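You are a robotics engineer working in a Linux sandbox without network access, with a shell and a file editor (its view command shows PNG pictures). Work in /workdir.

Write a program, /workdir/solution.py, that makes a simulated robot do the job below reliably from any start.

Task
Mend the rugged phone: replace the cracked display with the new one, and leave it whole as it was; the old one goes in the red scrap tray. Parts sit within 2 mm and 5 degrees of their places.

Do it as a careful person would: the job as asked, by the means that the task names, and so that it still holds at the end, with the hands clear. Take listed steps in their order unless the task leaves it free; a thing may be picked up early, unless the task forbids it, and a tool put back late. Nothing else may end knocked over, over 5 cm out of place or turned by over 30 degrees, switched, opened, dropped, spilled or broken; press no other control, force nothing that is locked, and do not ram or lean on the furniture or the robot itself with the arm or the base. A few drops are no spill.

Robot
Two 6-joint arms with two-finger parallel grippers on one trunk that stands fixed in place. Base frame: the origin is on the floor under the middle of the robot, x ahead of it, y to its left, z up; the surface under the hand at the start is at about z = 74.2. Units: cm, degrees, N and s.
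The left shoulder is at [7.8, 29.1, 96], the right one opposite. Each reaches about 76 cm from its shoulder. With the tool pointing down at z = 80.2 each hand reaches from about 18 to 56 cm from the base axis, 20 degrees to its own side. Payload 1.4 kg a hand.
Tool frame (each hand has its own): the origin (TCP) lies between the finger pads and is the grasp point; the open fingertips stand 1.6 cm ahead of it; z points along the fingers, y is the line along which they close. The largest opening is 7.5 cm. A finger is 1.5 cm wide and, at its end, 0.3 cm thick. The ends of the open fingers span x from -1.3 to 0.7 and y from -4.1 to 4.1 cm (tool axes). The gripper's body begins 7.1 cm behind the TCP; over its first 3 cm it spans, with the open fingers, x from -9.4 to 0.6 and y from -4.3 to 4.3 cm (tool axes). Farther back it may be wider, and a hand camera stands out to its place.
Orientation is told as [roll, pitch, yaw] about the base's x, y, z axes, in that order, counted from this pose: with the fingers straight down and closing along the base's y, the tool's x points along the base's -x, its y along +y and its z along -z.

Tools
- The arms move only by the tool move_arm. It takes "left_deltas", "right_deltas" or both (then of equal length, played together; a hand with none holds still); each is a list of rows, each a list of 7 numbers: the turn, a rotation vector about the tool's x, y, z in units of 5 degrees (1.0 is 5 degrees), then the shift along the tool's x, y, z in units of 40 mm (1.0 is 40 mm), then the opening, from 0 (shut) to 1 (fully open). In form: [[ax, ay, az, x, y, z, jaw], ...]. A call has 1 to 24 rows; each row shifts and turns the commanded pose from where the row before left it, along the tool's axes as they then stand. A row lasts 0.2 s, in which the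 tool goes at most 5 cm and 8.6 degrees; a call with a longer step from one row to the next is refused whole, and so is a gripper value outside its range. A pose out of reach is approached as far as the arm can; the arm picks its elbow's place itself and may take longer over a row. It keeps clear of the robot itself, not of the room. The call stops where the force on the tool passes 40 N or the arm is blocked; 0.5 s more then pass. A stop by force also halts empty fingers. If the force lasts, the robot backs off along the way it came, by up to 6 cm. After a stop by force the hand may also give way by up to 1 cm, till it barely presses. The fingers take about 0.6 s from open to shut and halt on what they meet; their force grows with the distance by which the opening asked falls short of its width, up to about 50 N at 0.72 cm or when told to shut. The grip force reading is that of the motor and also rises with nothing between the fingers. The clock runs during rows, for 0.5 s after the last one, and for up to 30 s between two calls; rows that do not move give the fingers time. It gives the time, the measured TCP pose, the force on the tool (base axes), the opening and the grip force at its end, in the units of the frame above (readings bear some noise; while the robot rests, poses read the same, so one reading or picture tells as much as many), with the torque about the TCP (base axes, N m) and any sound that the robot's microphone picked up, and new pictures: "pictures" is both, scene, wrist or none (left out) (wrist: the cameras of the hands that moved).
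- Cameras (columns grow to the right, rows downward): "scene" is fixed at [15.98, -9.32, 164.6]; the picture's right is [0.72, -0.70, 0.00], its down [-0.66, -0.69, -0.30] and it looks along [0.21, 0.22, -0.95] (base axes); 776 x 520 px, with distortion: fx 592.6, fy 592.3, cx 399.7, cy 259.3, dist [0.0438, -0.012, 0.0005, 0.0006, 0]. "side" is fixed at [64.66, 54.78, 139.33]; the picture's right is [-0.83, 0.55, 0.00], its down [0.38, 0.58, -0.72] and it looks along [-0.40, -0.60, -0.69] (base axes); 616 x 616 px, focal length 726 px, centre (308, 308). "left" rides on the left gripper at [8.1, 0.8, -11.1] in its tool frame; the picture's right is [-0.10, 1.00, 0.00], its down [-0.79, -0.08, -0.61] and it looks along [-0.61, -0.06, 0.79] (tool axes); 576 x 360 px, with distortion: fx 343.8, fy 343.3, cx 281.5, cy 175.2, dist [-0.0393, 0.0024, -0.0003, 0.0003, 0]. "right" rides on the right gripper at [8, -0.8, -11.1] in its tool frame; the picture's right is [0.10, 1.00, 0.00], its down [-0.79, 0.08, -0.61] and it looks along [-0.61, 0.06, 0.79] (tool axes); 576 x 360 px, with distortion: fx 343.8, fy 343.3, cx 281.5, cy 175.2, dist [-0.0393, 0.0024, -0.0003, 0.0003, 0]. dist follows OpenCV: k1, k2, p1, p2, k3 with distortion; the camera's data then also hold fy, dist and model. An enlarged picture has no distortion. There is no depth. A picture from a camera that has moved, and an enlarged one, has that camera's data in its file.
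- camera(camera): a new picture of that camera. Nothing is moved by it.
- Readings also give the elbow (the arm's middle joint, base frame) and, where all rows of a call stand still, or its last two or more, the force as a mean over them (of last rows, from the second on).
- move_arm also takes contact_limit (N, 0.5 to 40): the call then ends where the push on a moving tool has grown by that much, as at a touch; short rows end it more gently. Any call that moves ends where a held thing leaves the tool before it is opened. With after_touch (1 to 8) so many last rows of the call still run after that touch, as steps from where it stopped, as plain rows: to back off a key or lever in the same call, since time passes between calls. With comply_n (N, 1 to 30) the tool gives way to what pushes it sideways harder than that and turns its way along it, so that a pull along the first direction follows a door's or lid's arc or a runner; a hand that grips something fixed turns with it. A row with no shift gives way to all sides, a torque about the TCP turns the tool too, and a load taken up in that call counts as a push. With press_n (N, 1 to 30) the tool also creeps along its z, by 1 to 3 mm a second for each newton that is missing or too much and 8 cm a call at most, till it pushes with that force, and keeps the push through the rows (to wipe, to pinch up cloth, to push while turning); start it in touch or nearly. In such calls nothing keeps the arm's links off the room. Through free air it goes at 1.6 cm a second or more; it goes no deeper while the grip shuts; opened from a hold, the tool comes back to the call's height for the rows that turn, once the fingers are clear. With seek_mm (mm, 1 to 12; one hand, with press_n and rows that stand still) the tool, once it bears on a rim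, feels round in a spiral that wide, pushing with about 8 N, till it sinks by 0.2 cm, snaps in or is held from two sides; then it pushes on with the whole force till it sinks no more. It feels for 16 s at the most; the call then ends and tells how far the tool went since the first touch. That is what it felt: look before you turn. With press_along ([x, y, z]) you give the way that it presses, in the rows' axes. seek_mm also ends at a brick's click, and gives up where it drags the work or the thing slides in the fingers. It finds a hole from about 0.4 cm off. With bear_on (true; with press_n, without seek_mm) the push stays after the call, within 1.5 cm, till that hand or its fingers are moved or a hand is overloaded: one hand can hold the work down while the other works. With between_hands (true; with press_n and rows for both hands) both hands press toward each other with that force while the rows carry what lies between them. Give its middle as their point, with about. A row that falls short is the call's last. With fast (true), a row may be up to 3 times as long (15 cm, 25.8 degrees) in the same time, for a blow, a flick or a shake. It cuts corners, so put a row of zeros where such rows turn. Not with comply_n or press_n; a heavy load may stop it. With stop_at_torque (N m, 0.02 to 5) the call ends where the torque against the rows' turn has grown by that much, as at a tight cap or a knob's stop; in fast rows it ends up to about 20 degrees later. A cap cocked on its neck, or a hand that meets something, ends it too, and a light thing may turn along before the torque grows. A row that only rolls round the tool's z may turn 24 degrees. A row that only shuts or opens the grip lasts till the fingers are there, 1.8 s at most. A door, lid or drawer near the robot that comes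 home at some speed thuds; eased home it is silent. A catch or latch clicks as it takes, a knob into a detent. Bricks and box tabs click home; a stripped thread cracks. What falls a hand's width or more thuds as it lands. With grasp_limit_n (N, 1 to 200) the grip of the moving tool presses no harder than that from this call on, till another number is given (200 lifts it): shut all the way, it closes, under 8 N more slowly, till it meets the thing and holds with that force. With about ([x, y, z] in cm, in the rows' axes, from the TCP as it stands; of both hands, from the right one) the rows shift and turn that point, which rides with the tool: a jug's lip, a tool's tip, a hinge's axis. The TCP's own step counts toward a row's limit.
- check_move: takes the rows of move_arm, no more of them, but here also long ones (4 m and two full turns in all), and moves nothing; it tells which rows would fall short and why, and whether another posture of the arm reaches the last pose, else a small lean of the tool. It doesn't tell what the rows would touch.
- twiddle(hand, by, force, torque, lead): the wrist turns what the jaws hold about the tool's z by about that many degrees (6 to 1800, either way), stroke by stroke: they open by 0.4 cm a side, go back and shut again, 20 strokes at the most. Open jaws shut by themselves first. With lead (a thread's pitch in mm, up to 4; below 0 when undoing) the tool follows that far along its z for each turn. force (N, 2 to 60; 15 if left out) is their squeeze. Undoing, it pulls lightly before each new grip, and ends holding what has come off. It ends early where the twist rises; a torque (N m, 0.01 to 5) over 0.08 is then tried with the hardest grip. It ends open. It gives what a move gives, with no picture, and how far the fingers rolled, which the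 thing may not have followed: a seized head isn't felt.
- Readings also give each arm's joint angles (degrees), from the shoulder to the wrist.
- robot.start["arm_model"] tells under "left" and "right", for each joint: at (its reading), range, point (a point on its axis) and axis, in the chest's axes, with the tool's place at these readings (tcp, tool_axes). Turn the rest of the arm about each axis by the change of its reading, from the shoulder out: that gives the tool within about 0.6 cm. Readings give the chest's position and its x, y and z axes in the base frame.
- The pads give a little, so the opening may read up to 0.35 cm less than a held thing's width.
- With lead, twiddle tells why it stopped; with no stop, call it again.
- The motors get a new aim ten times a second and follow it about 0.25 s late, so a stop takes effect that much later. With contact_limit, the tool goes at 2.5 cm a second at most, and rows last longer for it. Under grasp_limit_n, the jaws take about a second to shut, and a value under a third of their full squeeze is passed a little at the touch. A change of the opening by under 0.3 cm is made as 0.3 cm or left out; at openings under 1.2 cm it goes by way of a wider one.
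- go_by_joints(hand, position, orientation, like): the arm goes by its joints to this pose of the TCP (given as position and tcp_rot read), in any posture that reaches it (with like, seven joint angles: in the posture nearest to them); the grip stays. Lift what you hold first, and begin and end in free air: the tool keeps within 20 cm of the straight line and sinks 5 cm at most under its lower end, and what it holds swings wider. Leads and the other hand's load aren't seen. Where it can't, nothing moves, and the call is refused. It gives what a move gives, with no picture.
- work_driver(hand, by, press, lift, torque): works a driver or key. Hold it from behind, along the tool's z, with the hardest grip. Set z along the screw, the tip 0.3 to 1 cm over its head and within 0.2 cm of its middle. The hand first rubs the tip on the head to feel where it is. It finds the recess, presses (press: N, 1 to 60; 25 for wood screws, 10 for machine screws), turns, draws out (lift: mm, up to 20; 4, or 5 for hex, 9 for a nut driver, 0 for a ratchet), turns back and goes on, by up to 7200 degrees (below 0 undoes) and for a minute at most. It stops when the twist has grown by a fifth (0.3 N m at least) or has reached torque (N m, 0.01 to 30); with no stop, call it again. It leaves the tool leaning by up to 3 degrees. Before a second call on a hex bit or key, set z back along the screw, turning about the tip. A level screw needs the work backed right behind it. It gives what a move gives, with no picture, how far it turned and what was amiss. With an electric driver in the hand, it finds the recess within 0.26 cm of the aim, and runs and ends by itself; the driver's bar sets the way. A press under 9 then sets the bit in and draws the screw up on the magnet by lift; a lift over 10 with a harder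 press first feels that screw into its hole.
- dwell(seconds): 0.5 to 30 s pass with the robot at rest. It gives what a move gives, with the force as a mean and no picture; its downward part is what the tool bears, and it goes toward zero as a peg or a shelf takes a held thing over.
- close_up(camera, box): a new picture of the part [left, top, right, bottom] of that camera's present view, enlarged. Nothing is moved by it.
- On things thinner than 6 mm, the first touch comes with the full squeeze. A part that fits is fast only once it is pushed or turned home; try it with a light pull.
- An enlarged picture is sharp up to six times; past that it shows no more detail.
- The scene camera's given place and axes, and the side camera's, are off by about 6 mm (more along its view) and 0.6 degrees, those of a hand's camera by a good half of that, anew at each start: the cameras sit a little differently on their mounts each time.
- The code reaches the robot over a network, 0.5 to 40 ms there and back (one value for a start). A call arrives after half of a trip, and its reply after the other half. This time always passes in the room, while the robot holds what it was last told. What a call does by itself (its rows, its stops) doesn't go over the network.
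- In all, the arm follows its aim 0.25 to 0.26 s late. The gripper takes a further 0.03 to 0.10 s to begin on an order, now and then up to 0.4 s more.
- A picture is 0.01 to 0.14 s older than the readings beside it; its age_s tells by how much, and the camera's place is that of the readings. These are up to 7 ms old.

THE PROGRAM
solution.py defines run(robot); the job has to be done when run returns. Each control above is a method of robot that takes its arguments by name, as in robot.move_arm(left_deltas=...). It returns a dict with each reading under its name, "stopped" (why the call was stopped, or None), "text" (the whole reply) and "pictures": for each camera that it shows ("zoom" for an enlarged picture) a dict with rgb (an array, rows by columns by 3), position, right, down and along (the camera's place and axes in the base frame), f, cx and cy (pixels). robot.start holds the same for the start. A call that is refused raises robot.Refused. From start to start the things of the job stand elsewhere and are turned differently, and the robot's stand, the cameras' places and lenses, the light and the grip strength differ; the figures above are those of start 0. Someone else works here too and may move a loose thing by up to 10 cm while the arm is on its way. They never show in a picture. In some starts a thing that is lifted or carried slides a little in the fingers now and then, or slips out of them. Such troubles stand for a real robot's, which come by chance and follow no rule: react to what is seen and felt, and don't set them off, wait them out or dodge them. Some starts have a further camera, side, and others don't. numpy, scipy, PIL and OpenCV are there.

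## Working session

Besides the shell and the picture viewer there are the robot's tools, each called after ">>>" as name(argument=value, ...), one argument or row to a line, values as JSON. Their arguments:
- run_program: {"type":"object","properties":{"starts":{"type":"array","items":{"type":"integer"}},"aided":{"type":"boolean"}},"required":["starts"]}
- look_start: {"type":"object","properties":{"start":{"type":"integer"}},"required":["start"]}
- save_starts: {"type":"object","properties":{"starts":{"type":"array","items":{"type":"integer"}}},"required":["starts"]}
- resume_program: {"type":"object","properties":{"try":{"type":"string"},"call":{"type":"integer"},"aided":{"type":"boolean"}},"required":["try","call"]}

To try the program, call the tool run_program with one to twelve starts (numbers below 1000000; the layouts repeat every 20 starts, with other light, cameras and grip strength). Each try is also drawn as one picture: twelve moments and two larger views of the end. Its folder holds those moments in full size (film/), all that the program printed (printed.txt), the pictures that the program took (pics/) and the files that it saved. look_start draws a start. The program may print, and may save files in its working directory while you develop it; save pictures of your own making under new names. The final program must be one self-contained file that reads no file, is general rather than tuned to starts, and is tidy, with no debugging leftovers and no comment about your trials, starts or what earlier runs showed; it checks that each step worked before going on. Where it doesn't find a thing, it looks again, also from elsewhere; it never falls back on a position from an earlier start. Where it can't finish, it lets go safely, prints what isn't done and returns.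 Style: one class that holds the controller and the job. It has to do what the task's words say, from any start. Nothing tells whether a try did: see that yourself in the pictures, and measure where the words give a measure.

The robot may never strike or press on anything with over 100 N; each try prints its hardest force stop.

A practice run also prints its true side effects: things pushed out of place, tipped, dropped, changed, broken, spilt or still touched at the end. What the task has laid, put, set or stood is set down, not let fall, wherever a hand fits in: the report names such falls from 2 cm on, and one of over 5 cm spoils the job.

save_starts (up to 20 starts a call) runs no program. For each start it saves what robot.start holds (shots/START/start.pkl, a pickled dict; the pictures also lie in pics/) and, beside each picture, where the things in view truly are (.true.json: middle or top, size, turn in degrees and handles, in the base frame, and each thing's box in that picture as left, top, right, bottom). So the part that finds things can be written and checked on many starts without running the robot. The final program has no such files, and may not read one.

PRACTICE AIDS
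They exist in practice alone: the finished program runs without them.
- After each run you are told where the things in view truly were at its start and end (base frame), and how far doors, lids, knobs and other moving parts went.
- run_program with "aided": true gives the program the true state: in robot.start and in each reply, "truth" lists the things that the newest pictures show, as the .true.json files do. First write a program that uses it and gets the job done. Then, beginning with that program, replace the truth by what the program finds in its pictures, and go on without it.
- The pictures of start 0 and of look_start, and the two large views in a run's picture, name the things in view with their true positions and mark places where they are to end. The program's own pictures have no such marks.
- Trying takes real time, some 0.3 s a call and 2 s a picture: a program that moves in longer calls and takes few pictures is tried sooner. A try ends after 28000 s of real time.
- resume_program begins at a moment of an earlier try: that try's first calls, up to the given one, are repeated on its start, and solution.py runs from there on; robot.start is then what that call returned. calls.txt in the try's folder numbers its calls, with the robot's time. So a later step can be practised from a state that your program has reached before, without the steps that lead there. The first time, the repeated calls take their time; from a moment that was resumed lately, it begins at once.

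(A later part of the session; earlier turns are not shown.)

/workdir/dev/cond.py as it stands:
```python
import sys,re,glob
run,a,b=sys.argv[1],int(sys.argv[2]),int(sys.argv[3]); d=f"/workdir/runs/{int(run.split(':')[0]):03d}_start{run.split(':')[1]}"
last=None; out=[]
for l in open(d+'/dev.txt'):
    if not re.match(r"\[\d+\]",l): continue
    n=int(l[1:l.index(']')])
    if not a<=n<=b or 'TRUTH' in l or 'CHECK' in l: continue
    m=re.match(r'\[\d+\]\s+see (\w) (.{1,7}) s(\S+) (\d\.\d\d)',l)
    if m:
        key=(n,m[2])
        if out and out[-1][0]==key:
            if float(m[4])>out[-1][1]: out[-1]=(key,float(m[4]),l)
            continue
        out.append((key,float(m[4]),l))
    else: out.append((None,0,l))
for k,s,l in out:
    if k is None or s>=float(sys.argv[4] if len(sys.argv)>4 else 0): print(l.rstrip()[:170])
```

```bash
cd /workdir; cat dev/p2.py | sed -n 1,420p
```

```text
# ---------------------------------------------------------------- the parts and how they are handled

CLOSE_VIEW, LONG_VIEW = [130, 0, 430, 190], [85, 0, 475, 244]       # boxes in a hand camera's picture

# size: half length, half width and height.
# opening, tips, along: the fingers open so wide and take the part with their tips so high above its foot,
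#     so far from its middle. pull_at, drag_at: where else they may take or touch it.
# entry, lead: how high above its seat it first meets the phone, and how far beyond it to aim. play: the x, y, z and heading within which it sits.
# perch: how far beside its seat it can be rested, and at what height. mark: the place that the camera tells best.
# looks: its shapes, of which aloft and seated name the ones over and on the phone. sway: how far off it may lie there.
BUMPER = dict(size=(.86, 3.3, 1.35), opening=7.5, tips=.45, along=0, pull_at=(0,), view=CLOSE_VIEW,
              entry=1., play=(.25, .2, .3, 3))
BEZEL = dict(size=(7.2, 3., .7), opening=7.3, tips=.12, along=-4, pull_at=(6, -6), drag_at=-6, view=LONG_VIEW,
             entry=.5, lead=0, play=(.2, .14, .35, 1.2))
BRACKET = dict(size=(.52, 2.2, .4), opening=5.7, tips=.16, view=CLOSE_VIEW, entry=.3, play=(.17, .12, .21, 2.5),
               lead=.04, perch=(.43, .33), aloft=1, sway=(.2, .1, .2, .3, .3, 1),
               looks=[bracket_shape('mat', 'mat'), bracket_shape('metal', 'cell'), bracket_shape('orange', 'cell')])
DISPLAY = dict(size=(5.65, 2.5, .5), opening=6.3, tips=.28, along=-3, view=LONG_VIEW, entry=.12,
               play=(.062, .07, .065, .8), lead=.06, perch=(.4, .13), mark=-4.5, aloft=1, seated=1, sway=(.1, .1, .005, .05, .05, 1),
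               looks=[display_shape(), display_shape(4.95), display_shape(5.195)], seat=pose([-.01, 0, 2.43]))

# In the order in which they come off.
PARTS = {
    'grey bumper': dict(BUMPER, looks=[bumper_shape('grey', -1)], seat=pose([-6.65, 0, 2.25])),
    'orange bumper': dict(BUMPER, looks=[bumper_shape('orange', 1)], seat=pose([6.65, 0, 2.25])),
    'bezel': dict(BEZEL, looks=[bezel_shape()], seat=pose([-.02, 0, 2.41])),
    'near bracket': dict(BRACKET, seat=pose([-6.01, 0, 2.53]), along=-.3, seated=1),
    'far bracket': dict(BRACKET, seat=pose([5.97, 0, 2.53]), along=.25, seated=2),
    'cracked display': dict(DISPLAY, tips=.25),
    'new display': DISPLAY}
BRACKETS = ('far bracket', 'near bracket')
SNAP_FITS = ('bezel', 'orange bumper', 'grey bumper')
THINGS = dict(PARTS, fixture=dict(looks=[fixture_shape()], size=(9.2, 4.55, 1.8)),
              body=dict(looks=[body_shape()], size=(7.2, 2.85, 2.9)),
              tray=dict(looks=[tray_shape()], size=(8, 5.5, 2.4)),
              rest=dict(looks=[rest_shape()], size=(3.4, 2, 1.1)),
              worktop=dict(looks=[worktop_shape()], size=(0, 0, 0)),
              reserve=dict(looks=[[]], size=(7.6, 5, .01)))      # mat that is kept free for the bezel

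HOME = dict(left=pose([27, 42, 94], DOWN), right=pose([27, -36, 94], DOWN))
EASY_REACH = (45, 18)
NO_BIAS = (np.zeros(3), np.eye(3))
SNAP_FORCE, WEIGHT = 7., 2.         # the pull that a snap fit withstands, and the phone's weight
MOST_GIVE, MOST_PUSH = 7.8, 13.     # how far a pushing arm's aim may lie from its tool; what the glass bears
HOLD_CHOICES = [(-3.5, 3.5), (.3, 1.1), (10, 120), (25, 70)]        # the holding hand's x and y, bearing and tilt
# In the phone's frame: the bench, and the leaflet that leans back behind the phone.
SURROUNDINGS = [corners(span(40), span(60), (-1, 0)),
                np.r_[corners((11, 40), span(60), [0]), corners((19, 40), span(60), [26])]]
ROBOT_BASE = [corners((0, 17), span(45), (76, 86.5))]
FINE, ROUGH = np.array([.05, .05, .2, .7, .7, .4]), np.array([.12, .12, .2, 1, 1, 1])       # tolerances of a pose
STILL = np.full(6, 1e-4)


def grasp_pose(name, lean, along=None):
    """The tool's pose in a part's frame, leaning forward by lean, with the fingers at its two sides."""
    axes = turn(y=-lean) @ DOWN
    tip = np.array([.05 + .01 * lean, 0, 1.6])
    height = PARTS[name]['tips'] + ((np.array([-.5, .62]) - tip[0]) * np.sin(np.radians(lean))).max()
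    return pose([PARTS[name]['along'] if along is None else along, 0, height] - axes @ tip, axes)


def mark_of(name):
    """The place on a part that the hand camera tells best."""
    return pose([PARTS[name].get('mark', 0), 0, 0])


def holding_way(body, x, y, bearing, tilt, spin):
    """The poses by which the shut right hand comes in from aside and touches the glass at x, y."""
    touch = body @ pose([x, y, 2.95], turn(z=bearing) @ turn(y=-tilt) @ turn(z=spin) @ DOWN) @ rise(-1.6)
    return [rise(2.2) @ touch @ rise(-9), rise(2.2) @ touch, touch]


def downward(T):
    """The way in which a slanted hand pushes on the phone: down, and a little along its fingers."""
    return np.r_[.2 * T[:2, 2] / np.linalg.norm(T[:2, 2]), -1]


def holding_force(pull_at, hold_at):
    """The push that keeps the phone from tipping about its other end when a snap fit is pulled off."""
    end = THINGS['body']['size'][0]
    return (SNAP_FORCE * (end + abs(pull_at)) - WEIGHT * end) / (end + hold_at * np.sign(pull_at))


def width_of(name):
    return 2 * PARTS[name]['size'][1]


def pieces_of(name):
    return [solid['corners'] for solid in THINGS[name]['looks'][0]]


def box_of(name):
    length, width, height = THINGS[name]['size']
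    return [corners(span(length), span(width), (0, height))]


def underside(pieces, step=.6):
    """Points all over the lower faces of these upright pieces."""
    def spaced(values):
        return np.linspace(values.min(), values.max(), int(np.ptp(values) / step) + 2)

    return np.concatenate([corners(spaced(piece[:, 0]), spaced(piece[:, 1]), [piece[:, 2].min()]) for piece in pieces])


class Mender:
    """The controller of both arms, what is known of the bench, and the job. Whatever goes wrong
    raises a RuntimeError, after which the hands are brought to safety and the step is tried again."""

    def __init__(self, robot):
        self.robot = robot
        self.reply = robot.start
        self.part = None                                                    # the one that is being worked on
        self.arm = {hand: arm_model(robot.start, hand) for hand in HOME}
        self.aim = {hand: self.reading(hand) for hand in HOME}
        self.jaw = {hand: 1. for hand in HOME}
        self.friction = {hand: np.array(FRICTION) for hand in HOME}
        self.play = {hand: np.zeros(6) for hand in HOME}
        self.bias = {hand: NO_BIAS for hand in HOME}                        # true against read pose
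        self.in_camera = {}                                                 # each tool, seen from its camera
        self.things = {}                                                    # name: what it is on, pose, shape
        self.free = np.zeros(GRID.shape[:2], bool)                          # where bare mat was seen
        self.spot = {}                                                      # where each part last lay on the bench
        self.snapped = set(SNAP_FITS)
        self.astray = set()                                                 # parts that fell or were moved
        self.way_out = []                                                   # of the hand that holds the phone down
        self.felt = False                                                   # whether the held part's height was felt
        self.attempt = 0
        self.misfits = 0                                                    # times that this part did not sit

    # ------------------------------------------------------------ readings and what is where

    def reading(self, hand):
        return pose(self.reply[hand + '_position'], turn(*self.reply[hand + '_tcp_rot']) @ DOWN)

    def opening(self, hand):
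        return self.reply[hand + '_gripper_width']

    def joints(self, hand):
        """The joint readings, refined by the finer reading of the tool's place."""
        q = np.array(self.reply[hand + '_joint angles'])[JOINTS]
        weight = np.array([6., 6, 6, 1, 1, 1])
        rows = np.r_[jacobian(self.arm[hand], q) * weight[:, None], np.eye(6)]
        error = np.r_[gap(self.reading(hand), forward(self.arm[hand], q)) * weight, np.zeros(6)]
        return q + np.linalg.lstsq(rows, error, rcond=None)[0]

    def reckoned(self, hand):
        """The tool's pose by the readings, less the play in the gears."""
        return stepped(self.reading(hand), -jacobian(self.arm[hand], self.joints(hand)) @ self.play[hand])

    def tool(self, hand):
        """Where the tool truly is."""
        shift, twist_axes = self.bias[hand]
        return pose(shift) @ self.reckoned(hand) @ pose(axes=twist_axes)

    def as_read(self, hand, T):
        """What the readings will say when the tool truly is at T."""
        shift, twist_axes = self.bias[hand]
        return pose(-shift) @ T @ pose(axes=twist_axes.T)

    def where(self, name):
        if name in self.things:
            return self.where(self.things[name]['on']) @ self.things[name]['pose']
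        return np.eye(4) if name == 'bench' else self.tool(name)

    def put(self, name, on, T):
        """Note that a thing now is at T, on the bench, on another thing or in a hand."""
        shape = THINGS[name]['looks'][THINGS[name].get('seated', 0) if on == 'body' else 0]
        self.things[name] = dict(on=on, pose=inv(self.where(on)) @ T, shape=shape)

    def on(self, base):
        return [name for name, thing in self.things.items() if thing['on'] == base]

    def seat(self, name):
        return self.where('body') @ PARTS[name]['seat']

    def off_seat(self, name):
        return gap(inv(self.seat(name) @ mark_of(name)) @ self.where(name) @ mark_of(name), np.eye(4))

    def ground(self, points, margin, pieces=box_of, but=None):
        """The height of whatever lies under each point, or within the margin of it."""
        top = np.full(points.shape[:-1], BENCH)
        for name in set(self.things) - {but, *self.on('left'), *self.on('right')}:
            T = self.where(name)
            level = inv(flat(*T[:2, 3], 0, heading(T)))
            plan = apply(level, points)[..., :2]
            for piece in pieces(name):
                piece = apply(level @ T, piece)
                inside = ((plan > piece[:, :2].min(0) - margin) & (plan < piece[:, :2].max(0) + margin)).all(-1)
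                top[inside] = np.maximum(top[inside], piece[:, 2].max())
        return top

    def lowered(self, name, T):
        """The pose T, raised or lowered until the part just touches what lies under it."""
        points = apply(T, underside(pieces_of(name), .25))
        return rise((self.ground(points, -.1, pieces_of, name) - points[:, 2]).max()) @ T

    def resting(self, name):
        """The ways in which a stray part might lie where it is: as low as it can, level, or leaning to a side."""
        T = level = flat(*self.where(name)[:3, 3], heading(self.where(name)))
        points = underside(pieces_of(name), .25)
        if self.ground(apply(level, points), 1.5, but=name).max() == BENCH:
            return [self.lowered(name, level)]
        for _ in range(4):
            at = apply(T, points)
            plan = np.c_[apply(inv(level), at)[:, :2], np.ones(len(at))]
            least = self.ground(at, -.1, pieces_of, name) - points[:, 2]
            pitch, roll, _ = np.degrees(np.arctan(linprog([0, 0, 1], -plan, -least, bounds=[span(1), span(1), span(1e3)]).x))
            T = level @ pose(axes=turn(roll, -pitch))
        return [self.lowered(name, T) for T in [T] + [level @ pose(axes=turn(roll)) for roll in (0, -28, 28)]]

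    # ------------------------------------------------------------ moving

    def rows(self, hand, way):
        rows = []
        for before, T in zip([self.aim[hand]] + way, way):
            v, axes = gap(T, before), before[:3, :3]
            rows.append([*map(float, axes.T @ v[3:] / 5), *map(float, axes.T @ v[:3] / 4), self.jaw[hand]])
        return rows

    def command(self, hand, goals, **options):
        """Send the arm's aim along these poses."""
        way = [T for before, goal in zip([self.aim[hand]] + goals, goals) for T in between(before, goal, 4.8, 8.3)]
        for first in range(0, len(way), 24):
            stretch = way[first:first + 24]
            self.heed(hand, stretch[-1], self.robot.move_arm(**{hand + '_deltas': self.rows(hand, stretch)}, **options))
            self.verify(hand)

    def heed(self, hand, aim, reply):
        """Take in what a move gave."""
        before = self.joints(hand)
        self.aim[hand], self.reply = aim, reply
        self.play[hand] = np.clip(self.play[hand] + self.joints(hand) - before, -BACKLASH, BACKLASH)
        for sound in re.findall('pop|snap', reply['text'].partition('heard:')[2]):
            self.hear(sound)

    def hear(self, sound):
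        """The part that is being worked on is the first to pop off and the last to snap in:
        the others may spring loose with it, and the bezel then takes again under it."""
        others = [name for name in SNAP_FITS if name in self.on('body') and name != self.part]
        if sound == 'pop':
            self.snapped -= set([name for name in [self.part] + others if name in self.snapped][:1])
        elif 'bezel' in others and 'bezel' not in self.snapped:
            self.snapped.add('bezel')
        elif self.part in SNAP_FITS:
            self.snapped.add(self.part)

    def verify(self, hand):
        if self.reply['stopped'] or 'out of reach' in self.reply['text']:
            trouble = self.reply['stopped'] or f'a pose was out of reach of the {hand} arm'
            for each in HOME:
                self.aim[each] = self.reading(each)
                self.set_aim(each, self.aim[each])
            raise RuntimeError(trouble)
        for name in self.on(hand):
            if self.opening(hand) < width_of(name) - .5:
                raise RuntimeError(f'the {name} slipped out of the fingers')

    def set_aim(self, hand, T):
        """Set the aim outright: rows only add to it, so that it drifts, and a stop leaves it unknown."""
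        angles = Rotation.from_matrix(T[:3, :3] @ DOWN).as_euler('xyz', degrees=True)
        try:
            self.heed(hand, T, self.robot.go_by_joints(hand=hand, position=T[:3, 3].tolist(), orientation=angles.tolist(),
                                                       like=self.reply[hand + '_joint angles']))
        except self.robot.Refused:
            rows = self.rows(hand, between(self.aim[hand], T, 4.8, 8.3) + [T])
            self.heed(hand, T, self.robot.move_arm(**{hand + '_deltas': rows}))

    def leading(self, hand, q, direction):
        """The aim that makes the joints come to q in these directions, or rest there.
        The shoulder's friction grows with the arm's reach."""
        arm = self.arm[hand]
        reach = np.linalg.norm(forward(arm, q)[:2, 3] - arm['point'][0, :2])
        up, down = self.friction[hand] * [1, (reach + 20) / 56, 1, 1, 1, 1]
        return forward(arm, q + np.where(direction > 0, up, np.where(direction < 0, -down, (up - down) / 2)))

    def glide(self, hand, *goals, step=2.):
        """Move in straight lines through these true poses."""
        arm, q = self.arm[hand], self.joints(hand)
        T, way = forward(arm, q), []
        for goal in goals:
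            for T in between(T, self.as_read(hand, goal), step, min(3 * step, 7.5)):
                before, q = q, inverse(arm, T, q)
                if q is None or q[2] < 20:
                    raise RuntimeError(f'the {hand} arm cannot reach that far')
                way.append(self.leading(hand, q, (q - before) * (np.abs(q - before) > .03)))
        self.command(hand, way + way[-1:])

    def lift(self, hand, height, step=.6):
        self.glide(hand, rise(height) @ self.tool(hand), step=step)

    def travel(self, hand, goal):
        """Go to a true pose by a low way on which the fingers and their load clear everything."""
        points, step, room = np.concatenate(hand_pieces(hand, self.opening(hand))[:4]), 3., 1.8
        for name in self.on(hand):
            points, step, room = np.r_[points, apply(self.things[name]['pose'], underside(box_of(name)))], 1.5, 1.
        start = self.tool(hand)
        way = [start] + between(start, goal, step, 2 * step)
        swept = np.array([apply(T, points) for T in way])
        heights = np.array([T[2, 3] for T in way])
        needed = heights + (self.ground(swept, step / 2 + .6) + room - swept[..., 2]).max(1)
        way = [rise(max(0, up)) @ T for up, T in zip(maximum_filter1d(needed, 3) - heights, way)]
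        if way[0][2, 3] > start[2, 3] + .3:
            self.glide(hand, way[0], step=1.)
        self.glide(hand, *way[1:], step=1.2 * step)
        if way[-1][2, 3] > goal[2, 3] + .3:
            self.glide(hand, goal, step=1.)
        self.set_aim(hand, self.aim[hand])

    def go_home(self, hand):
        if hand == 'right':
            self.bias[hand] = NO_BIAS
        if np.linalg.norm(gap(HOME[hand], self.tool(hand))[:3]) > 5:
            self.travel(hand, HOME[hand])

    def slant(self, hand):
        """How the tool moves when the shoulder alone lifts it by 1 cm."""
        column = jacobian(self.arm[hand], self.joints(hand))[:, 1]
        return column / column[2]

    def gauge(self, hand, tolerance):
        """The matrix that weighs a pose's error by these six tolerances. What is off sideways
        counts as it would be once the shoulder had put the height right."""
        matrix = np.eye(6)
        matrix[:, 2] = -self.slant(hand)
        matrix[2, 2] = 1
        return matrix / np.array(tolerance)[:, None]

    def within(self, hand, goal, tolerance):
        return np.abs(self.gauge(hand, tolerance) @ gap(goal, self.tool(hand))).max() < 1

    def nudge(self, hand, goal, tolerance):
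        """One small move toward a true pose, by those joints that do more good than their jitter does harm."""
        q, gauge = self.joints(hand), self.gauge(hand, tolerance)
        J = jacobian(self.arm[hand], q)
        effect, error = gauge @ J, gauge @ gap(goal, self.tool(hand))
        jitter = np.c_[np.linalg.solve(J, .04 * np.eye(6)), .09 * np.eye(6)]
        options = []
        for moved in list(itertools.product((False, True), repeat=6))[1:]:
            change, moved = np.zeros(6), np.array(moved)
            change[moved] = np.linalg.lstsq(effect[:, moved], error, rcond=None)[0]
            cost = ((error - effect @ change) ** 2).sum() + ((effect[:, moved] @ jitter[moved]) ** 2).sum()
            options.append((cost, change))
        change = min(options, key=lambda option: option[0])[1]
        change = .85 * change + (BACKLASH * np.sign(change) - self.play[hand]) * (change != 0)
        self.set_aim(hand, self.leading(hand, q + change, change))
        self.verify(hand)
        made = (self.joints(hand) - q) * np.sign(change)
        short = np.where(made < .4 * np.abs(change), .3, np.clip(np.abs(change) - made, -.4, .3))
        known = self.friction[hand]
        known[(change < 0).astype(int), range(6)] += .2 * short * (change != 0)
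        known[:] = np.clip(known, np.multiply(FRICTION, .6), np.multiply(FRICTION, 1.6))

    def settle(self, hand, goal, tolerance, tries=12):
        """Nudge the tool until it is within these six tolerances of a true pose."""
        for _ in range(tries):
            if self.within(hand, goal, tolerance):
                return
            self.nudge(hand, goal, tolerance)

    def lower(self, hand, height):
        """Sink to this height by the shoulder alone, so that the jitter of the other joints plays no part."""
        q = self.joints(hand)
        change = np.zeros(6)
        change[1] = (height - self.tool(hand)[2, 3]) / jacobian(self.arm[hand], q)[2, 1]
        count = int(abs(change[1]) / .3) + 1
        self.command(hand, [self.leading(hand, q + change * (i + 1) / count, change) for i in range(count)])

    def relax(self, hand):
        self.command(hand, [self.leading(hand, self.joints(hand), np.zeros(6))])

    def grip(self, hand, opening, force=25):
        if force > 25 or abs(opening / 7.5 - self.jaw[hand]) > .01:
            self.jaw[hand] = opening / 7.5
            self.command(hand, [self.aim[hand]] * 3, grasp_limit_n=force)

    # ------------------------------------------------------------ planning

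    def posture(self, hand, T):
        return posture(self.arm[hand], self.as_read(hand, T))

    def bend(self, hand, T):
        """The elbow's bend with the tool at T; 0 if that is out of reach, if the robot's base would be
        in the way of the hand camera or of its view, or if the hand would come near the leaflet."""
        (x, _, z), q = apply(T, [8.1, 0, -11.1]) - self.bias[hand][0], self.posture(hand, T)
        body = apply(T, corners([-9.4], span(4.3), [-7.1])) - self.where('fixture')[:3, 3]
        ahead = (body[:, 0] - .36 * body[:, 2]).max()
        return 0 if q is None or x < 20.5 and z < 86.5 or x < 17.8 and z < 95 or ahead > 12.5 else q[2]

    def can_go(self, **ways):
        """Whether the arms can follow these aims."""
        rows = {hand + '_deltas': self.rows(hand, way) for hand, way in ways.items()}
        return 'would fall short' not in self.robot.check_move(**rows)['text']

    def can_reach(self, hand, T):
        """Whether the tool can come down on this true pose, with a little to spare."""
        return self.can_go(**{hand: [self.as_read(hand, pose(shift) @ T) for shift in ([0, 0, 4], [-.3, 0, -.7])]})

    def finger_room(self, name, T):
        """How far the ends of the fingers at T stay above whatever lies beside a part."""
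        ends = [hand_pieces('left', opening)[:2] for opening in (width_of(name) + .6, width_of(name) + .1)]
        points = apply(T, np.reshape(ends, (-1, 3)))
        return (points[:, 2] - self.ground(points, 0, pieces_of, name)).min()

    def grasps(self, hand, name, *places, along=None):
        """Grasps with their merits: leaning little, but leaving the elbow well bent with the part at all these places."""
        pitch = -np.degrees(np.arcsin(places[0][2, 0]))
        options = []
        for lean in range(-25, 31, 5):
            grasp = grasp_pose(name, lean + pitch, along)
            bend = min(self.bend(hand, T @ grasp) for T in places)
            options.append((grasp, max(min(bend, 58) - max(.3 * lean, -lean), 0)))
        return options

    def best_grasp(self, hand, name, *places, along=None):
        return max(self.grasps(hand, name, *places, along=along), key=lambda option: option[1])

    def rooms(self, name, near, margin):
        """Poses on the mat with bare mat around them for a part and the fingers. The nearest come first,
```

```bash
cd /workdir; python3 dev/cond.py 74:158 416 495 2 | head -80
```

```text
[416] =====  near bracket t=515
[422]   lose near bracket [30.54 -3.7  74.2   0.16]
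[422] TROUBLE in expect the near bracket was not where it had been
[433]   inspect near bracket 0.99 [21.08 -2.56 73.84 18.05]
[433]   seek near bracket [21.08 -2.56 73.84 18.05] tilt [-1.06  5.47]
[446]   grasp near bracket w=4.31 lean -20 held [-0.15 -0.   -0.14  0.25  0.44  0.  ]
[458]   lay near bracket [27.6  -6.8  74.2  -0.29] -> [27.4  -6.45 73.86 -0.15]
[471]   grasp near bracket w=4.31 lean 0 held [ 0.01  0.   -0.14  0.17  0.04 -0.  ]
[473]   measure_hold near bracket [-0.29  0.01  1.77]
[479]   align near bracket (0, 0.43) -> [-0.07  0.43]
[480]   lower near bracket [-0.2   0.54  0.05 -0.04 -0.34  0.05]
[481]   feel near bracket [ 0.03  0.39  0.33 -0.29 -0.8   0.07] hold [-0.3   0.01  1.78] TRUE [32.0, 4.9, 77.3] [77.0, 77.5] t1
[488]   align near bracket [0.04 0.  ] -> [-0.03 -0.02]
[489]   lower near bracket [-0.16  0.11 -0.13 -0.06  0.92 -0.  ]
[490]   sits near bracket True [-0.01  0.06  0.02 -0.1   0.68  0.06] [0] TRUE [31.9, 4.6, 76.9] [76.7, 77.2] t2
[494]   sits near bracket True [-0.09  0.05  0.03  0.03  0.01 -0.26] [] TRUE [31.9, 4.6, 76.9] [76.7, 77.1] t0
[495] =====  bezel t=597
```

```bash
cd /workdir; cat dev/p2.py | sed -n 420,830p
```

```text
        """Poses on the mat with bare mat around them for a part and the fingers. The nearest come first,
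        unless they lie beside the phone or on the displays' ways, where a part that slips would fall on them.
        Then come turned poses, in which the hand fits in nearer the robot, and last where the part lay before."""
        def share_of(mask):
            return cv2.filter2D(mask.astype(float), -1, footprint / footprint.sum())[::3, ::3]

        half = np.array([max(PARTS[name]['size'][0], 1.6), PARTS[name]['opening'] / 2 + .4]) + margin
        phone, points = self.where('fixture'), np.dstack([GRID, np.full(GRID.shape[:2], BENCH)])
        bare = self.free & (self.ground(points, .6) == BENCH) & (GRID[..., 0] < phone[0, 3] + 10)
        ways, rooms = np.zeros(bare.shape, bool), []
        for end, share in itertools.product(('tray', 'rest'), np.linspace(0, 1, 12)):
            middle = phone[:2, 3] + share * (self.where(end)[:2, 3] - phone[:2, 3])
            ways |= (np.abs(GRID - middle) < ([7, 6] if share else [9, 9.5])).all(-1)
        for yaw in (heading(phone), -60):
            axes = turn(z=yaw)
            footprint = (np.abs((GRID[:101, :101] - GRID[50, 50]) @ axes[:2, :2]) < half).all(-1)
            fits = share_of(bare & (self.ground(points + 1.5 * margin * axes[:, 0], .6) < BENCH + 1.5)) > .9999
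            places, crowding = points[::3, ::3][fits], share_of(ways)[fits]
            order = np.argsort(np.linalg.norm(places[:, :2] - near, axis=1) + 30 * np.sqrt(np.abs(crowding)))
            rooms += [flat(*place, yaw) for place in places[order]]
        return rooms + [self.spot[name]] if name in self.spot else rooms

    def find_room(self, hand, name, near, usable):
        """The nearest usable room, a tight one if need be; looks over more of the mat while there is none."""
        for _ in itertools.chain([None], self.vantages(hand, near)):
            for T in self.rooms(name, near, 1) + self.rooms(name, near, .4):
                if usable(T):
                    return T
        raise RuntimeError('there is no room on the mat')

    def strength(self, q):
        """The hardest push on the phone that the soft right arm can give in this posture."""
        T = forward(self.arm['right'], q)
        give = np.linalg.norm(gap(pushing(self.arm['right'], q, 10 * downward(T)), T)[:3])
        return min(MOST_PUSH, 10 * MOST_GIVE / give)

    def plan_pull(self, name):
        """A grasp on a snap fit and a way in for the holding hand, with room between the hands and force to spare."""
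        def merit(choice, along):
            grasp, way = grasp_pose(name, choice[0], along), holding_way(body, *choice[1:])
            holder, worker = [extents(T, shut) for T in way], extents(part @ grasp, gripping)
            room = min(clearance(holder[2][6:], others) - .3, clearance(holder[2], pulled) + .8,
                       clearance(holder[0], base) - 2.2)
            apart = min(clearance(extent, worker) - spare for extent, spare in zip(holder, (1.2, 0, 0)))
            value = min(apart, 2.2) + min(apart - 1, 0) + min(room, 1.5) + 2 * min(room - .7, 0)
            if min(apart, room) < 0:
                return value - 20
            q, bend = self.posture('right', way[2]), min(self.bend('left', T @ grasp) for T in places)
            if q is None or not bend:
                return value - 10
            leeway = min(q[2] - 38, np.abs(q[:, None] - self.arm['right']['range']).min(), 18)
            spare = self.strength(q) - holding_force(PARTS[name]['seat'][0, 3] + along, choice[1])
            return value + (.35 + .1 * self.attempt) * min(spare, 1.5) + .08 * leeway + .05 * min(bend, 52)

        def most_lean(along):
            grasps = ((lean, part @ grasp_pose(name, lean, along)) for lean in range(31, 0, -2))
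            return next((lean for lean, T in grasps
                         if self.bend('left', T) and self.can_reach('left', pose([-.4 * self.attempt, 0, 0]) @ T)), 0)

        body, part = self.where('body'), self.where(name)
        leans = {along: most_lean(along) for along in PARTS[name]['pull_at']}
        places = [part] + [self.where(each) for each in ['reserve'] if name == 'bezel' and each in self.things]
        shut, gripping = hand_pieces('right', 0), hand_pieces('left', width_of(name))
        pulled = extents(part, [np.r_[piece, piece + [0, 0, .7]] for piece in pieces_of(name)])
        others = np.concatenate([extents(body, SURROUNDINGS)] + [extents(self.where(each), box_of(each)) for each in self.things])
        base, plans, rng = extents(np.eye(4), ROBOT_BASE), [], np.random.default_rng(self.attempt)
        for enough in (6.5, 5.5, 3):
            for along, spin in itertools.product(filter(leans.get, leans), ((-115, -45), (45, 115))):
                result = differential_evolution(lambda choice: -merit(choice, along), [(0, leans[along]), *HOLD_CHOICES, spin],
                                                maxiter=28, popsize=7, polish=False, seed=rng)
                grasp, way = grasp_pose(name, result.x[0], along), holding_way(body, *result.x[1:])
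                if self.can_go(left=[self.as_read('left', part @ grasp)] * 4, right=[self.aim['right']] + way):
                    plans.append((-result.fun, grasp, way))
            if plans and max(plan[0] for plan in plans) > enough:
                return max(plans, key=lambda plan: plan[0])[1:]
        raise RuntimeError(f'there is no way to hold the phone down beside the {name}')

    # ------------------------------------------------------------ looking

    def picture(self, camera, box=None):
        if box:
            view = make_view(self.robot.close_up(camera=camera, box=box)['pictures']['zoom'])
        else:
            view = make_view(self.robot.camera(camera=camera)['pictures'][camera])
        if camera in HOME:
            self.in_camera.setdefault(camera, inv(view['pose']) @ self.reading(camera))
        return dict(view, camera=camera)

    def scene(self, view):
        """All known things as a scene whose root is a picture's camera."""
        scene, camera = {name: dict(thing) for name, thing in self.things.items()}, view['camera']
        for hand in HOME:
            scene[hand] = dict(on='bench', pose=self.tool(hand), shape=hand_shape(hand, self.opening(hand), .6))
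        if camera not in HOME:
            return dict(scene, bench=dict(on='camera', pose=inv(view['pose'])))
        scene[camera] = dict(on='camera', pose=self.in_camera[camera], shape=hand_shape(camera, self.opening(camera), .15))
        return dict(scene, slack=dict(on=camera, pose=np.eye(4)), bench=dict(on='slack', pose=inv(self.tool(camera))))

    def match(self, view, names, spreads, search=0, least=.6):
        """Track these things in a picture; if enough of their edges match, keep the result and give their share."""
        scene, hand = self.scene(view), view['camera']
        for name in {*self.on(hand), *self.astray} - set(names):
            scene[name]['shape'] = [dict(solid, material=FINGER) for solid in scene[name]['shape']]
        share = track(view, scene, names, spreads, search)
        if share < least or names[0] in self.astray and len(visible_edges(view, scene, names)['uv']) < 34:
            return 0
        if 'slack' in spreads:
            truly, read = inv(scene['slack']['pose'] @ scene['bench']['pose']), self.reckoned(hand)
            self.bias[hand] = (truly[:3, 3] - read[:3, 3], read[:3, :3].T @ truly[:3, :3])
        for name in set(spreads) & set(self.things):
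            self.things[name]['pose'] = scene[name]['pose']
        return share

    def locate(self, view, names, spread, search=0, least=.6):
        """Match a thing, with what it carries, in any of its looks; a stray part also in any way that it may lie."""
        name = names[0]
        thing, results = self.things[name], []
        looks = sorted(THINGS[name]['looks'], key=lambda shape: shape is not thing['shape'])
        starts = [thing['pose']]
        if search and name in self.astray:
            starts += [T for T in self.resting(name) if not np.allclose(T, starts[0], atol=.01)]
        for start, shape in itertools.product(starts, looks):
            self.things[name] = dict(thing, pose=start, shape=shape)
            results.append((self.match(view, names, {name: spread}, search, least), self.things[name]))
            if results[-1][0] > (.85 if name in self.astray else 0):
                break
        share, self.things[name] = max(results, key=lambda result: result[0])
        return share

    def match_phone(self, view, search=0, loose=None):
        """Correct a hand's bias by the phone; the left hand also follows the body's play in the fixture."""
        spreads = dict(slack=np.array([1, 1, 1, 3, 3, 3]) * (.22 + .7 * search ** .5))
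        if view['camera'] == 'left':
            spreads['body'] = [.02, .02, 1e-3, 1e-2, 1e-2, .15]
        if loose:
            spreads[loose] = PARTS[loose].get('sway', (.1, .1, .05, .5, .5, 1))
        found = self.match(view, ['fixture', 'body'] + self.on('body'), spreads, search)
        play = np.array([.1, .1, 0, 0, 0, .8])
        self.things['body']['pose'] = twist(np.clip(gap(self.things['body']['pose'], np.eye(4)), -play, play))
        return found

    def see_phone(self, hand, box, search=0, loose=None):
        view = self.picture(hand, box)
        if not (self.match_phone(view, search, loose) or self.match_phone(view, search + 1.8, loose)):
            raise RuntimeError(f'the phone does not look as expected to the {hand} hand')
        return view

    def see(self, hand, name, search=0):
        """Correct a thing's pose by a close picture; says whether it is there."""
        box = THINGS[name].get('view', LONG_VIEW)
        if self.things[name]['on'] == 'body':
            view = self.see_phone(hand, box, search, None if name in self.snapped else name)
            return (self.locate(view, [name], STILL, least=.4)
                    or self.locate(view, [name], [.5, .5, .3, 4, 4, 8], 1.2, .7))
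        view, tilt = self.picture(hand, box), .3 if THINGS[name]['size'][0] < 1 else 1.
        if name in self.astray:
            tilt = 10 if search else 4
            self.match_phone(view, search)
        spread = [1, 1, .5, tilt, tilt, 5] if search else [.2, .2, .15, tilt / 2, tilt / 2, 1.5]
        return self.locate(view, [name], spread, search, .6 - .04 * min(self.attempt, 4) * (search < 1))

    def map_mat(self, view):
        """Note where a picture shows bare mat. The arms may hide it from the scene camera."""
        tone, known = overhead(view, self.scene(view), BENCH)
        mat = cv2.medianBlur((resemblance(tone, SHADE) > .4).astype(np.uint8), 7) > 0
        self.free = np.where(~grown(known != MAT, .6) & (mat | (view['camera'] in HOME)), mat, self.free)

    def vantages(self, hand, near):
        """Wide pictures of the bench from one place after another, beginning with those best for this point."""
        side, middle = 1 if hand == 'left' else -1, self.where('fixture')[1, 3]
        places = [pose([x, middle + side * y, 90], DOWN) for x in (25, 35) for y in (-13, 1, 15, 29)]
        places.sort(key=lambda T: np.linalg.norm(T[:2, 3] + [5, 0] - near))
        for T in [None] + [T for T in places if self.bend(hand, T)]:
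            for each in HOME:
                if T is None or each != hand:
                    self.go_home(each)
            if T is not None:
                self.travel(hand, T)
            view = self.picture('scene' if T is None else hand)
            self.map_mat(view)
            yield view

    def seek(self, hand, name, foot=0):
        """Search the bench for a thing whose foot is about so high, with what it carries.
        A stray part that is to go on the phone counts as found once the left hand has seen it from close by,
        or if it shows very clearly in a place where that hand cannot look at it."""
        def not_its_twin():
            return all(np.linalg.norm(gap(self.where(name), self.where(twin))[:2]) > 1.5 for twin in twins)

        last, wanted = self.where(name), name in self.astray and name != 'cracked display'
        names = [name] + self.on(name) + [part for base in self.on(name) for part in self.on(base)]
        length, width, height = THINGS[name]['size']
        twins = [each for each in self.things if each != name and THINGS[each]['looks'] is THINGS[name]['looks']]
        self.put(name, 'bench', np.eye(4))
        template = from_above({each: self.things[each] for each in names}, np.hypot(length, width) + 1.5)
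        self.put(name, 'bench', last)
        for view in self.vantages(hand, last[:2, 3]):
            others = {key: node for key, node in self.scene(view).items() if key not in names}
            plan = overhead(view, others, BENCH + foot + .8 * height)
            places = (hole_pairs(*plan) if name in BRACKETS else []) + best_places(template, *plan)
            for x, y, yaw in places + [(*last[:2, 3], heading(last))] * (name in self.astray):
                self.put(name, 'bench', flat(x, y, BENCH + foot, yaw))
                share = self.confirm(view, names)
                if share and not_its_twin() and (not wanted or self.inspect(name, share > .9) and not_its_twin()):
                    return
            self.put(name, 'bench', last)
        raise RuntimeError(f'the {name} is nowhere to be seen')

    def inspect(self, name, trusted):
        """Look at a stray part from just above it, if the left hand can get there."""
        T = self.lowered(name, flat(*self.where(name)[:3, 3], heading(self.where(name))))
        grasp, merit = self.best_grasp('left', name, T)
        above = rise(PARTS[name]['size'][2] + 2.5) @ T @ grasp
        self.go_home('right')
        if not (merit and self.can_reach('left', above)):
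            return trusted
        self.grip('left', PARTS[name]['opening'])
        self.travel('left', above)
        return self.see('left', name, 2)

    def confirm(self, view, names):
        """Check a thing's supposed place in an enlarged picture and refine it; gives the share of edges that match."""
        def along_sight(T, height):
            return pose(eye + (T[:3, 3] - eye) * (height - eye[2]) / (T[2, 3] - eye[2]), T[:3, :3])

        name, guess = names[0], self.where(names[0])
        length, width, height = THINGS[name]['size']
        uv = pixels(view, apply(placed(self.scene(view), name), corners(span(length + 2), span(width + 2), (0, height))))
        half = np.minimum(np.array([1.6, 1]) * (np.ptp(uv, axis=0) / [3.2, 2]).max(), view['size'] / 2)
        middle = np.clip(uv.mean(0), half, view['size'] - half)
        view = self.picture(view['camera'], [int(v) for v in (*middle - half, *middle + half)])
        eye, tilt = inv(placed(self.scene(view), 'bench'))[:3, 3], 2
        if name in self.astray:
            tilt = 6
            self.put(name, 'bench', along_sight(guess, self.resting(name)[0][2, 3]))
            self.put(name, 'bench', self.resting(name)[0])
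        share = self.locate(view, names, [1, 1, 1, tilt, tilt, 8], 1.5)
        T = self.where(name)
        if name in self.astray:
            self.things[name]['pose'] = along_sight(T, self.lowered(name, along_sight(T, guess[2, 3]))[2, 3])
        else:
            self.put(name, 'bench', along_sight(flat(*T[:3, 3], heading(T)), guess[2, 3]))
        return share

    def calibrate(self, hand):
        """Find the fingers in the hand's own camera, over bare mat."""
        def above(T):
            return T @ pose([-3, 0, 4.6], DOWN)

        near = self.where('fixture')[:2, 3] + [-8 + 4 * self.attempt, 12 if hand == 'left' else -11]
        self.travel(hand, above(self.find_room(hand, 'grey bumper', near, lambda T: self.bend(hand, above(T)))))
        self.grip(hand, 5.3)
        view = self.picture(hand, CLOSE_VIEW)
        scene = {hand: dict(on='camera', pose=inv(view['pose']) @ self.reading(hand))}
        priors = {hand: (scene[hand]['pose'], np.array([.5, .5, .5, .3, .3, .3]))}
        points, tangents = finger_outline(self.opening(hand))
        for reach in (40, 12, 7, 4, 3):
            S = project_edges(view, scene[hand]['pose'], points, tangents)
            S.update(name=np.full(len(points), hand), a=np.full(len(points), FINGER), b=np.full(len(points), MAT))
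            if reach > 12:
                shifts = [find_shifts(view, chosen(S, side * points[:, 1] > 0), np.eye(3), 1.1)[0] for side in (1, -1)]
                seen, quality = pixels(view, S['at'] + np.repeat(shifts, len(points) // 2, 0)), np.ones(len(points))
            else:
                seen, quality = find_edges(view, S, reach)
            miss = adjust(view, scene, priors, S, seen, 2 * quality, min(8, max(1, reach / 3)))
        if ((quality > .2) & (np.abs(miss) < 1.3)).mean() < .75:
            raise RuntimeError(f'the {hand} fingers do not show clearly')
        self.in_camera[hand] = scene[hand]['pose']

    # ------------------------------------------------------------ taking and laying down

    def holds(self, hand, name):
        return -.5 < self.opening(hand) - width_of(name) < .15

    def grasp(self, hand, name, grasp):
        """Bring the open fingers down beside a part, steering by its picture, and shut them on it.
        They go higher where they meet something wider, and lower where they meet nothing."""
        def over(height):
            return self.where(name) @ rise(height) @ grasp

        part, stray = PARTS[name], name in self.astray
        opening = width_of(name) + .6 if stray else part['opening']
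        self.grip(hand, opening)
        self.travel(hand, over(part['size'][2] + 2))
        self.expect(hand, name, 2)
        self.glide(hand, over(part['size'][2] + .6), step=.7)
        self.expect(hand, name, .6)
        sunk = np.clip((self.resting(name)[0] - self.where(name))[2, 3], 0, .3) if stray else 0
        room = self.finger_room(name, over(sunk)) if stray else 0
        height = -np.clip(room, part['tips'] - part['size'][2] + .2, part['tips'] - .05) * stray
        if room + height > -.15:
            self.settle(hand, over(part['size'][2] + .3), ROUGH, 6)
            self.glide(hand, over(height + .03), step=.3)
        for again in range(5) if room + height > -.15 else ():
            self.settle(hand, over(height), [.12, .12, .06, 1, 1, 1.5], 6)
            self.expect(hand, name)
            self.settle(hand, over(height), [.25, .2, .06, 2, 2, 3], 8)
            self.relax(hand)
            if not again and not self.within(hand, over(height), [.3, .3, .12, 3, 3, 4]):
                continue
            self.grip(hand, width_of(name) - 1.1)
            if self.holds(hand, name):
                if self.things[name]['on'] == 'bench' and not stray:
                    self.spot[name] = self.where(name)
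                x, _, z, roll, pitch, _ = gap(grasp @ inv(self.tool(hand)) @ self.where(name), np.eye(4))
                self.put(name, hand, self.tool(hand) @ inv(grasp) @ twist(np.array([x, 0, z, roll, pitch, 0])))
                return
            height += .08 if self.opening(hand) > width_of(name) else -.15
            self.grip(hand, opening)
        if stray:
            self.drag(hand, name)
        raise RuntimeError(f'the fingers did not get hold of the {name}')

    def drag(self, hand, name):
        """Draw a stray part toward lower ground and easier reach: a wide one under the shut fingertips,
        a narrow one pinched by its long sides where the ground beside them is lowest."""
        def effort(shift):
            ground = self.ground(around + shift * 2 / 3, 0, but=name)
            return (ground ** 2).sum() + np.linalg.norm(T[:2, 3] + shift[:2] - EASY_REACH)

        def merit(touch):
            tips = apply(touch, corners(span(.6), np.linspace(-.5, .5, 5) * opening, [1.6]))
            ground = self.ground(tips, .3, pieces_of, name).max() - BENCH
            return min(self.bend(hand, touch), 50) - 10 * opening * ground - 20 * abs(touch[2, 1])

        T, (length, width, height) = self.lowered(name, self.where(name)), PARTS[name]['size']
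        around = apply(T, underside([corners(span(length), span(width + 1.5), [0])]))
        shift = min((turn(z=bearing)[:, 0] * 4.5 for bearing in range(0, 360, 15)), key=effort)
        if length < 1:
            opening, depth, points = 4., .9, corners([0], (0, -1.3, 1.3), [0])
            yaws = heading(T) + np.array([-90, 90, -110, 110, -70, 70])
        else:
            opening, depth, points, yaws = 0., 2.4, [[PARTS[name].get('drag_at', 0), 0, height]], [0, -70]
        touches = [pose(point, turn(roll, -lean, yaw) @ DOWN) @ rise(-1.6)
                   for yaw, point, lean, roll in itertools.product(yaws, apply(T, points), (0, 15, 30), (0, -20, 20))]
        touch = next((T for T in sorted(touches, key=merit, reverse=True)
                      if self.bend(hand, T) and self.can_reach(hand, rise(.7 - depth) @ T)), None)
        if touch is None:
            return
        self.lift(hand, 3)
        self.grip(hand, opening)
        self.travel(hand, rise(2) @ touch)
        self.glide(hand, rise(-depth) @ touch, step=.4)
        self.grip(hand, 0)
        self.glide(hand, pose(shift) @ rise(-depth) @ touch, step=.4)
        self.relax(hand)
        self.grip(hand, opening)
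        self.lift(hand, 4)

    def expect(self, hand, name, search=0):
        """Make sure that a thing is about where it was; if not, have the step begin anew."""
        if self.see(hand, name, search):
            return
        if name == 'tray':
            self.seek(hand, name)
        elif name not in self.snapped:
            self.lose(name)
        raise RuntimeError(f'the {name} was not where it had been')

    def lose(self, name):
        T = self.where(name)
        self.put(name, 'bench', self.lowered(name, flat(*T[:3, 3], heading(T))))
        self.astray.add(name)

    def take(self, hand, name, destination):
        """Pick up a loose part with a grasp that also suits its destination; a stray one where there is room."""
        if self.things[name]['on'] == hand:
            return
        T, stray = self.where(name), name in self.astray
        alongs = [None] + [0, -2, 2, -4, 4] * (stray and PARTS[name]['size'][0] > 4)
        options = [(merit + 100 * min(self.finger_room(name, T @ grasp), 0) * stray - 2 * rank, grasp)
                   for rank, along in enumerate(alongs) for grasp, merit in self.grasps(hand, name, T, destination, along=along)
                   if merit]
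        for _, grasp in sorted(options, key=lambda option: -option[0]):
            if self.can_reach(hand, T @ grasp):
                self.grasp(hand, name, grasp)
                return self.lift(hand, 1.3, .4)
        if stray:
            self.drag(hand, name)
        elif self.things[name]['on'] == 'bench':
            self.astray.add(name)
        raise RuntimeError(f'the {name} is out of reach')

    def lay(self, hand, name, T):
        """Set the held part down at T, let go and see that it lies there."""
        goal = T @ inv(self.things[name]['pose'])
        self.travel(hand, rise(1.2) @ goal)
        self.glide(hand, rise(-.7) @ goal, step=.3)
        self.relax(hand)
        self.put(name, 'bench', flat(*self.where(name)[:2, 3], T[2, 3], heading(self.where(name))))
        self.astray.discard(name)
        self.grip(hand, PARTS[name]['opening'])
        self.lift(hand, PARTS[name]['size'][2] + 2)
        self.expect(hand, name, 1.3)

    def park(self, hand, name, near, suits):
        """Lay the held part on the nearest free mat that suits."""
        def usable(T):
            bend = min(self.bend(hand, pose(shift) @ T @ held) for shift in ([0, 0, 0], [-1, 0, -1.5]))
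            return bend > 42 and suits(T) and self.can_reach(hand, T @ held)

        held = inv(self.things[name]['pose'])
        for _ in range(4):
            T = self.find_room(hand, name, near, usable)
            self.travel(hand, rise(3) @ T @ held)
            self.map_mat(self.picture(hand))
            if any(np.allclose(T, room) for room in self.rooms(name, near, .1)):
                return self.lay(hand, name, T)
        raise RuntimeError(f'there is no room for the {name}')

    # ------------------------------------------------------------ snap fits
```

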